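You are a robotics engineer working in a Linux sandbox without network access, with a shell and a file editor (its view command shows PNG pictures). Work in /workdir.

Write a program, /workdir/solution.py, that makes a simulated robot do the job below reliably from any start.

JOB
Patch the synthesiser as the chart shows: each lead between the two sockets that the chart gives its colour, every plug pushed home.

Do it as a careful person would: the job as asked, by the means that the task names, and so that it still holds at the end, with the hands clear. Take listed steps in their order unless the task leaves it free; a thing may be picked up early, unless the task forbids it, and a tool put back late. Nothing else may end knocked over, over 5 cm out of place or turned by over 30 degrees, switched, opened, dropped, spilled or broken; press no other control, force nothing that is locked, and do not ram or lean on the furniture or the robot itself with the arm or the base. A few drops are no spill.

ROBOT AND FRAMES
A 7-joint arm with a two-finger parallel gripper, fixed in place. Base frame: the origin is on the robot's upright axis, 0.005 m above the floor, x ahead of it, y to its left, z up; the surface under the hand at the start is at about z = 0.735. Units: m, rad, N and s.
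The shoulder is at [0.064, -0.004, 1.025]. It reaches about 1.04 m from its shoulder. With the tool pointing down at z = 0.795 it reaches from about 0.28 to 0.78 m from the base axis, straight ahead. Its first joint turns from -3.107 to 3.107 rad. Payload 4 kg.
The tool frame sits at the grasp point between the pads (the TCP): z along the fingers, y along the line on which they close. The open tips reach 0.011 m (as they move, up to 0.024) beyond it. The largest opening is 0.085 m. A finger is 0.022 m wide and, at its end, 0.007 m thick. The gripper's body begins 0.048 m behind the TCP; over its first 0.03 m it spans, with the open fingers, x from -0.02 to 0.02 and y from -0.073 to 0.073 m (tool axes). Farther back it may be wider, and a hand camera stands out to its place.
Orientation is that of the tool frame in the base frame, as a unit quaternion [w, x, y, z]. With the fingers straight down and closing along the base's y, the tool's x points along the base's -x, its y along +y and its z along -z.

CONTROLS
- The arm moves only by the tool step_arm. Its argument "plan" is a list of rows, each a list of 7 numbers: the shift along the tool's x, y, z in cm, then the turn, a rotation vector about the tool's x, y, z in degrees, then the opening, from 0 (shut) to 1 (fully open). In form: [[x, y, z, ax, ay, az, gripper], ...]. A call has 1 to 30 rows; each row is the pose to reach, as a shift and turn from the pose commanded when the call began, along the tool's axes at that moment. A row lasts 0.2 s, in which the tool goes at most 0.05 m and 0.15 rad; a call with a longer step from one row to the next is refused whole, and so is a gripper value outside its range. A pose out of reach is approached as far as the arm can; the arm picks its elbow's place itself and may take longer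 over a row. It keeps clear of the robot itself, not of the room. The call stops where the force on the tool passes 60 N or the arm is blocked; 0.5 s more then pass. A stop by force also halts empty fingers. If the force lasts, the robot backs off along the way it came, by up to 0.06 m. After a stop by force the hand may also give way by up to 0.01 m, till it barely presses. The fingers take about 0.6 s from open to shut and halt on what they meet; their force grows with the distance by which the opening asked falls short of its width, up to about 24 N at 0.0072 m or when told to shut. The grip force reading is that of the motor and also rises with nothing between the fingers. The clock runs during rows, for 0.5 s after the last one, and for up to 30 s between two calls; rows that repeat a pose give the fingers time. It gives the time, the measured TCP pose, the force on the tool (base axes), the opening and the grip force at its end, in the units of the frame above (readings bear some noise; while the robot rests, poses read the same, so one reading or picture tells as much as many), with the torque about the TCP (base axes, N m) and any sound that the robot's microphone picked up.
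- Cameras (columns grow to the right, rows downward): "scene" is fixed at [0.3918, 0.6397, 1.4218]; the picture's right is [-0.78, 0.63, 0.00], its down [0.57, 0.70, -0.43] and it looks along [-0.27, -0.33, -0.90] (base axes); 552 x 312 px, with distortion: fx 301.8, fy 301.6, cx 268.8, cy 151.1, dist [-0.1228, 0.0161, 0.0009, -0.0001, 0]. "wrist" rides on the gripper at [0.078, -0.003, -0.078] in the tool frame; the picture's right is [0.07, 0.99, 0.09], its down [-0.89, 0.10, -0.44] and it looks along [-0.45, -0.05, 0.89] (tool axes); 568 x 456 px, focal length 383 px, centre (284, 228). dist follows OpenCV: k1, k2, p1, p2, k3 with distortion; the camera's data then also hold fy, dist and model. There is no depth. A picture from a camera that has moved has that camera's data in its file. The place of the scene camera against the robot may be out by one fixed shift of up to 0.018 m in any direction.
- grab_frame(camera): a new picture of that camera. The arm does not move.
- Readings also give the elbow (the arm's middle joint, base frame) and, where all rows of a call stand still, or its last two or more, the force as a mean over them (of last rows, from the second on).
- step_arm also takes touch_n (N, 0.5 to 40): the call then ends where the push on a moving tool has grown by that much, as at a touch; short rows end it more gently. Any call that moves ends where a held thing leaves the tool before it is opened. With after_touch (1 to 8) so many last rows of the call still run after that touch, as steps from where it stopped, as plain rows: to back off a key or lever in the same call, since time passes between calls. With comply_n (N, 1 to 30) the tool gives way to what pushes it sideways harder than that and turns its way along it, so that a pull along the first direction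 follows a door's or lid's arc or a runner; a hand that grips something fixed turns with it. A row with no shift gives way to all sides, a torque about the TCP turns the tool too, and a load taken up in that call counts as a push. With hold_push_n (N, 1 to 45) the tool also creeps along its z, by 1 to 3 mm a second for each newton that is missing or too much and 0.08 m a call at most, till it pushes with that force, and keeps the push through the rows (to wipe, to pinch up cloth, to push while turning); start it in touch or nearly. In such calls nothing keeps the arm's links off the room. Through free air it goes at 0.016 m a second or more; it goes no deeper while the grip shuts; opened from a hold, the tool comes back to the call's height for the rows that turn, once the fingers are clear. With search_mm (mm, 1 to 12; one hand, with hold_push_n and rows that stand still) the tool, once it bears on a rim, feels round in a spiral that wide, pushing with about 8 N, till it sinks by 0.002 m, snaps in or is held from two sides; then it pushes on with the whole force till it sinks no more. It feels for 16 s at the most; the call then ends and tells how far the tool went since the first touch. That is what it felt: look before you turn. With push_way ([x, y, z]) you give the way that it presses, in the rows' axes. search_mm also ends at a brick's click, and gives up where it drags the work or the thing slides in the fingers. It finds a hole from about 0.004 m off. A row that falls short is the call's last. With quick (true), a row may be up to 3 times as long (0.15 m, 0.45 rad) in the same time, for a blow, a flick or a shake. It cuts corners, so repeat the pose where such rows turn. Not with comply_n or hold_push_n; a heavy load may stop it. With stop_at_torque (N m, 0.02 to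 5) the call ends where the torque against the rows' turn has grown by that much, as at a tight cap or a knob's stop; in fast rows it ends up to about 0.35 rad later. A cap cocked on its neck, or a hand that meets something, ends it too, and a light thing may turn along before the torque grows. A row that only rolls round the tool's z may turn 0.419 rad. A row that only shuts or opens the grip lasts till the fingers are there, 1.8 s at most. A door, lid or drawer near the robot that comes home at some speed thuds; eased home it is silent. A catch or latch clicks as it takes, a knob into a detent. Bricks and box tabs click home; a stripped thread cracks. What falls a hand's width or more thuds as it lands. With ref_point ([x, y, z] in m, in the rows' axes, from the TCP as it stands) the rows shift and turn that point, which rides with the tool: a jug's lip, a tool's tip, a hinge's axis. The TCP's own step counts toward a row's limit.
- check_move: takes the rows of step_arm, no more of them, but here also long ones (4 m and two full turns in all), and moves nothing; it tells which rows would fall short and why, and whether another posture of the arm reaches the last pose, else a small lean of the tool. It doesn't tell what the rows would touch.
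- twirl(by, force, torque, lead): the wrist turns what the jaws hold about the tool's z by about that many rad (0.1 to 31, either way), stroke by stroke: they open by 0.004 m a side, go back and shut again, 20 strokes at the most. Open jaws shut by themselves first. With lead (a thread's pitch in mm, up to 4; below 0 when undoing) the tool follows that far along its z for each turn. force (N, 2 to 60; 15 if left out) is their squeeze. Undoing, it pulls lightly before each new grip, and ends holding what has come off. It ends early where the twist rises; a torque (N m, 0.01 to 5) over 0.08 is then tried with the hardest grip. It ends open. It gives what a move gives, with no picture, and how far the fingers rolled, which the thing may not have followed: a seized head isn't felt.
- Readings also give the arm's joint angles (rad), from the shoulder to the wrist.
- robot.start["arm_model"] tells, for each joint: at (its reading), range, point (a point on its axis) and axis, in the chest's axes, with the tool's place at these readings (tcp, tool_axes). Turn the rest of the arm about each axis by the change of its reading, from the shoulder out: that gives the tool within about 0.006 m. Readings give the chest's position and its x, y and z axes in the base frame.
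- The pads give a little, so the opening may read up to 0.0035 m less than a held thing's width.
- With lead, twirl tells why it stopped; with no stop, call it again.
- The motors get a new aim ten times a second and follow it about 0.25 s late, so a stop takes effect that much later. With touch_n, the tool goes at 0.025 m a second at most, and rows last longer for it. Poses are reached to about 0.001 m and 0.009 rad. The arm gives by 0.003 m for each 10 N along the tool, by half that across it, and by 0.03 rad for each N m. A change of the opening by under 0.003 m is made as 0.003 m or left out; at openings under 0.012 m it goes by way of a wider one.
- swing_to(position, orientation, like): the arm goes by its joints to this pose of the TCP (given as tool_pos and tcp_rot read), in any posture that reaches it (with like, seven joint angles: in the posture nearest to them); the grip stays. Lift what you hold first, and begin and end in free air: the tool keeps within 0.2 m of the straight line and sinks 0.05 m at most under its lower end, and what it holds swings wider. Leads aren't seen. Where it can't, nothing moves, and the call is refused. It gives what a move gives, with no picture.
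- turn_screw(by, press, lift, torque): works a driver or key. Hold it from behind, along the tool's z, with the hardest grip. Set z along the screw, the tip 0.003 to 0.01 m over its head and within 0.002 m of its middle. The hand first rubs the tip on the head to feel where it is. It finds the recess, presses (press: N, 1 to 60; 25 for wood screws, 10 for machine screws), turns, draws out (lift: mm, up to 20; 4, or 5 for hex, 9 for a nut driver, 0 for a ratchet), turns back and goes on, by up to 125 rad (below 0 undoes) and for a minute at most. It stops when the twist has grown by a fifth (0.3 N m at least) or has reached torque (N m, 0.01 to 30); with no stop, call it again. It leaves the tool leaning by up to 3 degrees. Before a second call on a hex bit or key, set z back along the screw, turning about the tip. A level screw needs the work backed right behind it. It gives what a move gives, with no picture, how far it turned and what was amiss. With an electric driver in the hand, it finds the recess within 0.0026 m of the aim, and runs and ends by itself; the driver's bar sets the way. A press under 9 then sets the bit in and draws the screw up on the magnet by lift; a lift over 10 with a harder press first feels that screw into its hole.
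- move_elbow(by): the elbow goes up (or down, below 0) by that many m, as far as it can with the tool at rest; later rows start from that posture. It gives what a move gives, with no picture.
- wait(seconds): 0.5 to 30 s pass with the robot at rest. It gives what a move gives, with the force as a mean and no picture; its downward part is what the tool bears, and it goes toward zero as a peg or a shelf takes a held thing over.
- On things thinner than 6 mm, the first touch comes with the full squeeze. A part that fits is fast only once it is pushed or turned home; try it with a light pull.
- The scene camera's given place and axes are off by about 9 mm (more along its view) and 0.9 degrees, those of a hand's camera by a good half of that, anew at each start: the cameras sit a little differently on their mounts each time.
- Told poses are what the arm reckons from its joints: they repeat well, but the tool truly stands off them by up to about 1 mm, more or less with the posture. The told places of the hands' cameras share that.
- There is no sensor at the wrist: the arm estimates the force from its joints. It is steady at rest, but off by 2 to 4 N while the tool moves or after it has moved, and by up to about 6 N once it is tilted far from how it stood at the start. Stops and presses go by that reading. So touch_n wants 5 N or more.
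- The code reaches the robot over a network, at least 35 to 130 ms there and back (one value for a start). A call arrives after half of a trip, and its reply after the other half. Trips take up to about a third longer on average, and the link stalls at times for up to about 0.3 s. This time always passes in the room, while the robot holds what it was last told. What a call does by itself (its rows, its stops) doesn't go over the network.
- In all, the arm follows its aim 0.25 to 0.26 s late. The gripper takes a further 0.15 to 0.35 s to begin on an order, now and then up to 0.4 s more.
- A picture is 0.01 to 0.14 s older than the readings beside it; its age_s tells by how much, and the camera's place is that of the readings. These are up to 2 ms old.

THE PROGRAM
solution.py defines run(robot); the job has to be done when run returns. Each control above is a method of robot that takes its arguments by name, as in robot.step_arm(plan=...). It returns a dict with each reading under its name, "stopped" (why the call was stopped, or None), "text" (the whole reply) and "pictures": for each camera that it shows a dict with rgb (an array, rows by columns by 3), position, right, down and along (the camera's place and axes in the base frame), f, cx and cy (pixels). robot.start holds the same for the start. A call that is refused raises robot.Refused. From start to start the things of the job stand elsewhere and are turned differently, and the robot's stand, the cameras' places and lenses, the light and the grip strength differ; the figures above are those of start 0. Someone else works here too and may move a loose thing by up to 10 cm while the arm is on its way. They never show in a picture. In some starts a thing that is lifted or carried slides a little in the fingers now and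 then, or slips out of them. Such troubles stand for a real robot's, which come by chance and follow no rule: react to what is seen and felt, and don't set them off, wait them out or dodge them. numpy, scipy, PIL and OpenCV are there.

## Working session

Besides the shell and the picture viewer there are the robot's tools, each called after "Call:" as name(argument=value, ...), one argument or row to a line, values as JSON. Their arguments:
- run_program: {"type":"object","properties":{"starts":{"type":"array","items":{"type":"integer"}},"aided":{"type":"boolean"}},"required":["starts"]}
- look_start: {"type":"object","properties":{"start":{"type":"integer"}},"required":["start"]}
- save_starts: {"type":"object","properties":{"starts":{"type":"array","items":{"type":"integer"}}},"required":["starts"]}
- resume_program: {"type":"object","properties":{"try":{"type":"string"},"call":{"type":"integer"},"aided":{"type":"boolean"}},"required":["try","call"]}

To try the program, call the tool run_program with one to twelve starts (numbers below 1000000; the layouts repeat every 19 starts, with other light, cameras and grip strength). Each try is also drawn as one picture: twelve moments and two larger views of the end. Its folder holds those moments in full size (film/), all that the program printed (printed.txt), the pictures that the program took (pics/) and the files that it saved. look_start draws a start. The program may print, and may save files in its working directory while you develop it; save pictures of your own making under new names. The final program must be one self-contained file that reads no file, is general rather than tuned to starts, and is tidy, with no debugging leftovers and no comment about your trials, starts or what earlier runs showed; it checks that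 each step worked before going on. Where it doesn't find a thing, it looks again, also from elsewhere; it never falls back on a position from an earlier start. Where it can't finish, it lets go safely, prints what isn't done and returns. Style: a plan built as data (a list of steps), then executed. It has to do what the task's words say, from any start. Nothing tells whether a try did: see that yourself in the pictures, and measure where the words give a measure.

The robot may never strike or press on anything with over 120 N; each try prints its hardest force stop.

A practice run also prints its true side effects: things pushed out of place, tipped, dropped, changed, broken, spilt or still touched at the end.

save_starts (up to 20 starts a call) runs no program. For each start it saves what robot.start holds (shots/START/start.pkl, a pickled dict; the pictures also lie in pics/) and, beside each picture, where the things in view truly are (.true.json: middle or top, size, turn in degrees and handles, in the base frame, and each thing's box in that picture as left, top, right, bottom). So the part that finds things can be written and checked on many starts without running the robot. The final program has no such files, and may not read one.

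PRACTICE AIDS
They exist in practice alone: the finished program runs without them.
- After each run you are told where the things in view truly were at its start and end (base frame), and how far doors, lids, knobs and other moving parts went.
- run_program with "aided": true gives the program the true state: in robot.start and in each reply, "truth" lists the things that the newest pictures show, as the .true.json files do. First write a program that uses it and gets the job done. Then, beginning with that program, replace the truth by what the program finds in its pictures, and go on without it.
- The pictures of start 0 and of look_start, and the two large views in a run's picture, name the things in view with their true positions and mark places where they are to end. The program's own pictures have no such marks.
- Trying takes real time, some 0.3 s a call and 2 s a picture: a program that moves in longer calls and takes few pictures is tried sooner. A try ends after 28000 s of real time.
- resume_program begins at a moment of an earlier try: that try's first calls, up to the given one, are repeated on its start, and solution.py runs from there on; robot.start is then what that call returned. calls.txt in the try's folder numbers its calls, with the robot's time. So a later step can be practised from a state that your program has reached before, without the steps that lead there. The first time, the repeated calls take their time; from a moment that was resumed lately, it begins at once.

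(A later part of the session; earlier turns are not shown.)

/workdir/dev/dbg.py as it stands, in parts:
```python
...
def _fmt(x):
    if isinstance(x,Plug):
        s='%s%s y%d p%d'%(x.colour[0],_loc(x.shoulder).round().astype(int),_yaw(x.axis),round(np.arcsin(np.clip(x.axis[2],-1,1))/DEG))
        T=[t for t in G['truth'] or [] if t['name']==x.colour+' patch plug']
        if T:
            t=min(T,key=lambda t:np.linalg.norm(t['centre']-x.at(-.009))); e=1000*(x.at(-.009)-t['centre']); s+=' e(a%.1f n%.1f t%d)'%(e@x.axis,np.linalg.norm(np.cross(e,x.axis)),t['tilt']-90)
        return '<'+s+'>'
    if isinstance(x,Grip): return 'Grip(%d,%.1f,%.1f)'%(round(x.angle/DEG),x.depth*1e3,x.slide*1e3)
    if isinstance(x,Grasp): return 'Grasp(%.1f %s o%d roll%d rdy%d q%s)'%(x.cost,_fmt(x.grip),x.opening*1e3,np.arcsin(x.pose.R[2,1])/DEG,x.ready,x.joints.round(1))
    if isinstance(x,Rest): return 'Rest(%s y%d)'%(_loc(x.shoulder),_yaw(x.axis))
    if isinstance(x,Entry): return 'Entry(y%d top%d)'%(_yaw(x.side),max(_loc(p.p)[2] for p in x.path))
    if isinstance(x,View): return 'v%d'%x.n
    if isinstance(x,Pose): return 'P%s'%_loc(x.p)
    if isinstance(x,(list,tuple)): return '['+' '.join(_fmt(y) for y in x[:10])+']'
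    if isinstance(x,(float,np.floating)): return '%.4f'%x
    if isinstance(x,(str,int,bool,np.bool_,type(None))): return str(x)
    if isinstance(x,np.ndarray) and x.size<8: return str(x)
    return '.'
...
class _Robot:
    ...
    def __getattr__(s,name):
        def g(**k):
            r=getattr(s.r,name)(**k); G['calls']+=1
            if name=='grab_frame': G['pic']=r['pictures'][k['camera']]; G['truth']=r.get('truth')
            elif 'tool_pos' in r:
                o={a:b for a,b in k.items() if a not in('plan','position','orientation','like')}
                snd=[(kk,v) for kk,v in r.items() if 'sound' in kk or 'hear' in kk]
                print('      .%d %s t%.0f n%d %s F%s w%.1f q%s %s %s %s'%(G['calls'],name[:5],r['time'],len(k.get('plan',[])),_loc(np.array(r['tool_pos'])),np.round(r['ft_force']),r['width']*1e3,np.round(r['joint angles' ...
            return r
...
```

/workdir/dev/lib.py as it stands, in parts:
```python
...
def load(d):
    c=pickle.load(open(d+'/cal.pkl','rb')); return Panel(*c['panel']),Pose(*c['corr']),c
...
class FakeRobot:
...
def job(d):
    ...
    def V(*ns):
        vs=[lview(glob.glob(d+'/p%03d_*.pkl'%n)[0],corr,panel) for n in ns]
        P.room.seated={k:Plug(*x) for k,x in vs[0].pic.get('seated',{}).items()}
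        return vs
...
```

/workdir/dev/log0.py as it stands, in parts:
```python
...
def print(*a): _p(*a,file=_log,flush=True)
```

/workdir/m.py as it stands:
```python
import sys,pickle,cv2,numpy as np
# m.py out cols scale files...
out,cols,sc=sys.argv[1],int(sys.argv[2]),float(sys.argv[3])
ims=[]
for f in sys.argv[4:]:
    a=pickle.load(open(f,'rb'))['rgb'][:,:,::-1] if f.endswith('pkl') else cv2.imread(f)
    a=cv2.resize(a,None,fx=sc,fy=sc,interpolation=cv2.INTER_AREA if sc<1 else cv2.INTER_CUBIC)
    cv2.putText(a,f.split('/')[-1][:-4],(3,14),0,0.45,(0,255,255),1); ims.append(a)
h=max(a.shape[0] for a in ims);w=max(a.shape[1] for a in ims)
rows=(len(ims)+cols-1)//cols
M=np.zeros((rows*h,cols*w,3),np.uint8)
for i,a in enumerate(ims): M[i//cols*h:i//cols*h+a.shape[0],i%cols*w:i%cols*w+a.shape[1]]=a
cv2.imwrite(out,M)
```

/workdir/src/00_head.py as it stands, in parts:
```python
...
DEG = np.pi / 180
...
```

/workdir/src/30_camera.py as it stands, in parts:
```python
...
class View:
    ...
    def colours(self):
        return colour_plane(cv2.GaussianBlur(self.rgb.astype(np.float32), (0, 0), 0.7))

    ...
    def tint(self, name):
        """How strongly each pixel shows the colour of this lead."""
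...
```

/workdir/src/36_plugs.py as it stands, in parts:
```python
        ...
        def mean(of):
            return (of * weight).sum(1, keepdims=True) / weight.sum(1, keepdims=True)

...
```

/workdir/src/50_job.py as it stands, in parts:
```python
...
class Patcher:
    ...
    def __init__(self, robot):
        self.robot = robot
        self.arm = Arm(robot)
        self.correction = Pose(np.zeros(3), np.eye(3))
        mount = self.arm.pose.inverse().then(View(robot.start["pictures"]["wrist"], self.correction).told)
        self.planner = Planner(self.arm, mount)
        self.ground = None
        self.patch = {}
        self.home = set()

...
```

View /workdir/v/a.png

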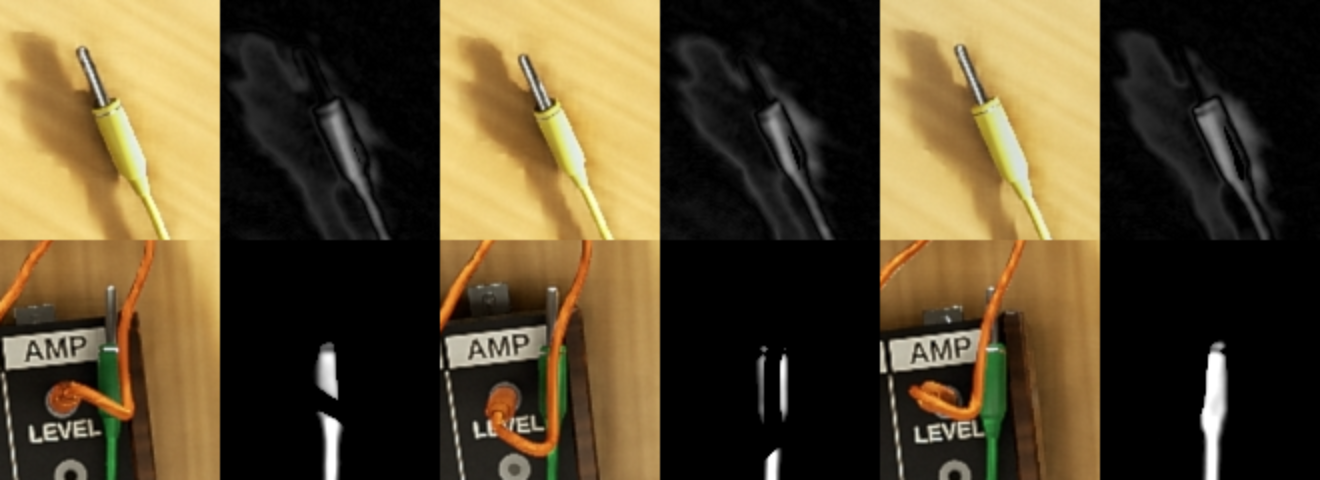

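```bash
cd /workdir && cat > dev/t14.py <<'E'
exec(open('dev/lib.py').read())
P=job('016_start17'); v=P.V(127)[0]
for x in range(296,340,3): p=v.rgb[322,x]; z=v.colours[322,x]; print(p,'h%d c%d t%d'%(np.angle(z)/DEG,abs(z),v.tint('yellow')[322,x]),end=' | ')
E
python dev/t14.py
```

```text
[145 102  48] h33 c84 t3 | [142  99  46] h33 c82 t3 | [131  90  39] h33 c79 t2 | [121  82  38] h32 c72 t1 | [103  70  29] h33 c64 t2 | [87 58 13] h37 c67 t5 | [172 148  47] h49 c112 t9 | [177 160  48] h53 c121 t21 | [222 223 100] h60 c118 t31 | [225 234 181] h68 c51 t20 | [233 238 208] h66 c31 t11 | [196 160  78] h42 c100 t1 | [214 167  73] h41 c124 t18 | [227 184  85] h43 c125 t18 | [235 197  98] h44 c121 t14 | 
```

```bash
cd /workdir && python m.py v/a.png 3 0.7 runs/016_start6/p010* runs/016_start6/p024* runs/016_start6/p028* runs/016_start6/p031* $(ls runs/016_start6/film/* | sed -n 2,3p); grep "^      \.\(7[6-9]\|8[0-9]\) " runs/016_start6/log.txt | cut -c7-70
```

```text
.77 step_ t131 n9 [-461.1  -30.5    3.5] F[ 1. -2. -2.] w13.7 q[
.78 step_ t133 n3 [-461.2  -30.3  -21.3] F[-0.  1.  1.] w13.7 q[
.80 step_ t134 n1 [-461.3  -30.4  -21.3] F[-0.  0.  0.] w16.0 q[
.81 step_ t136 n7 [-453.9  -25.   -26.3] F[ 0. -0. -3.] w16.0 q[
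.82 step_ t137 n1 [-454.1  -26.   -26.5] F[ 0.  0. -3.] w13.7 q[
.84 step_ t143 n22 [-434.4  -27.6  419.7] F[ 0. -1. -2.] w13.7 q
.85 step_ t148 n22 [ 45.7 -70.2 420.2] F[-1. -0. -2.] w13.7 q[ 0
.86 step_ t151 n16 [316.3 -93.4 369.5] F[-0.  0. -1.] w13.7 q[ 0
.87 wait t156 n0 [316.7 -93.5 369.3] F[-0. -0. -1.] w13.7 q[ 0.3
.88 step_ t161 n22 [198.8  -6.8 223.5] F[-2.  2.  0.] w13.7 q[0.
.89 step_ t165 n18 [104.3  27.9  94. ] F[-0.  0.  1.] w13.7 q[0.
```

View /workdir/v/a.png

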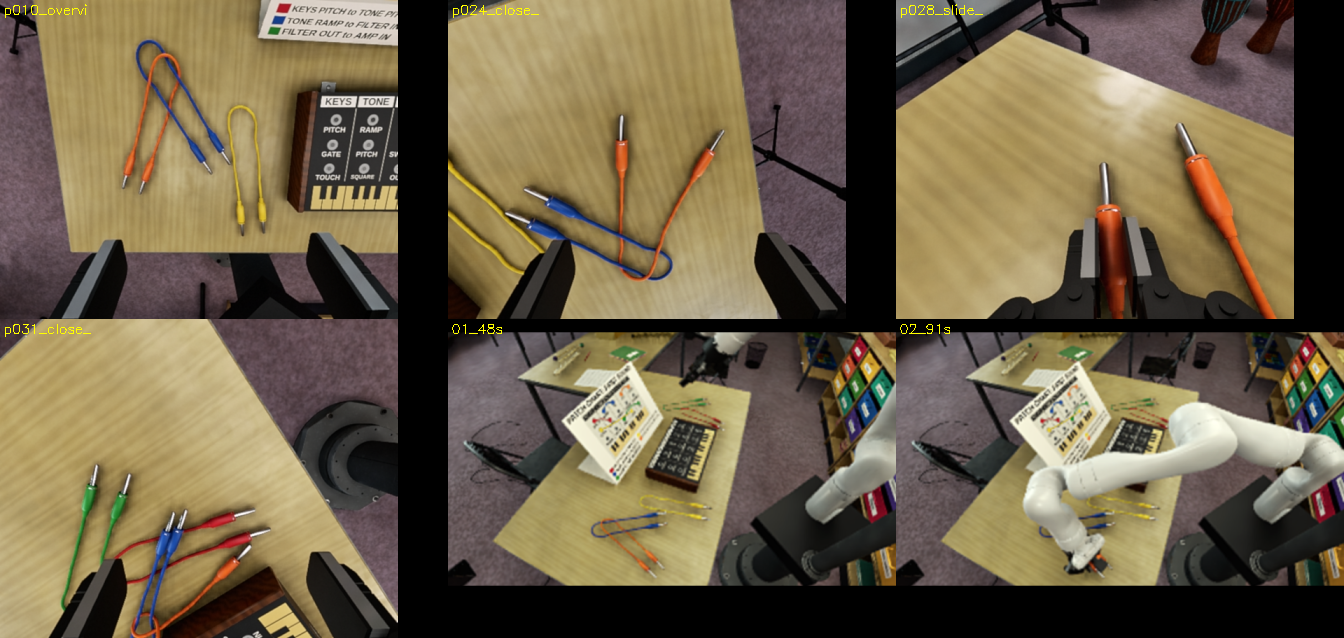

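```bash
cd /workdir && cat > dev/t15.py <<'E'
import json,pickle,cv2,numpy as np
ims=[]
for s in range(20):
    pic=pickle.load(open(f'shots/{s}/start.pkl','rb'))['pictures']['scene']; T=json.load(open(f'shots/{s}/pics/000_scene.true.json'))['things']
    P={}
    for t in T: P.setdefault(t['name'],[]).append(t.get('centre',t.get('top')))
    L=np.mean(sum([P.get(c+' patch plug',[]) for c in('orange','blue','yellow')],[]),0); R=np.mean(sum([P.get(c+' patch plug',[]) for c in('red','green')],[]),0)
    u=(R-L)*[1,1,0]; u/=np.linalg.norm(u); v=np.array([-u[1],u[0],0]); row=[]
    for c,w in ((L,.19),(R,.14)):
        a,b=np.meshgrid(np.arange(-w,w,.002),np.arange(.26,-.1,-.002)); X=c+a[...,None]*u+b[...,None]*v
        loc=(X-pic['position'])@np.column_stack([pic['right'],pic['down'],pic['along']])
        K=np.array([[pic['f'],0,pic['cx']],[0,pic['fy'],pic['cy']],[0,0,1]])
        px=cv2.projectPoints(loc.reshape(-1,3),np.zeros(3),np.zeros(3),K,np.array(pic['dist']))[0].reshape(*a.shape,2).astype('f4')
        row.append(cv2.remap(np.ascontiguousarray(pic['rgb'][:,:,::-1]),px,None,cv2.INTER_CUBIC))
    im=np.hstack(row); cv2.putText(im,str(s),(3,15),0,.5,(0,0,0),2); ims.append(im)
cv2.imwrite('v/a.png',np.vstack([np.hstack(ims[i:i+4]) for i in range(0,20,4)]))
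E
python dev/t15.py
```

```text
(no output)
```

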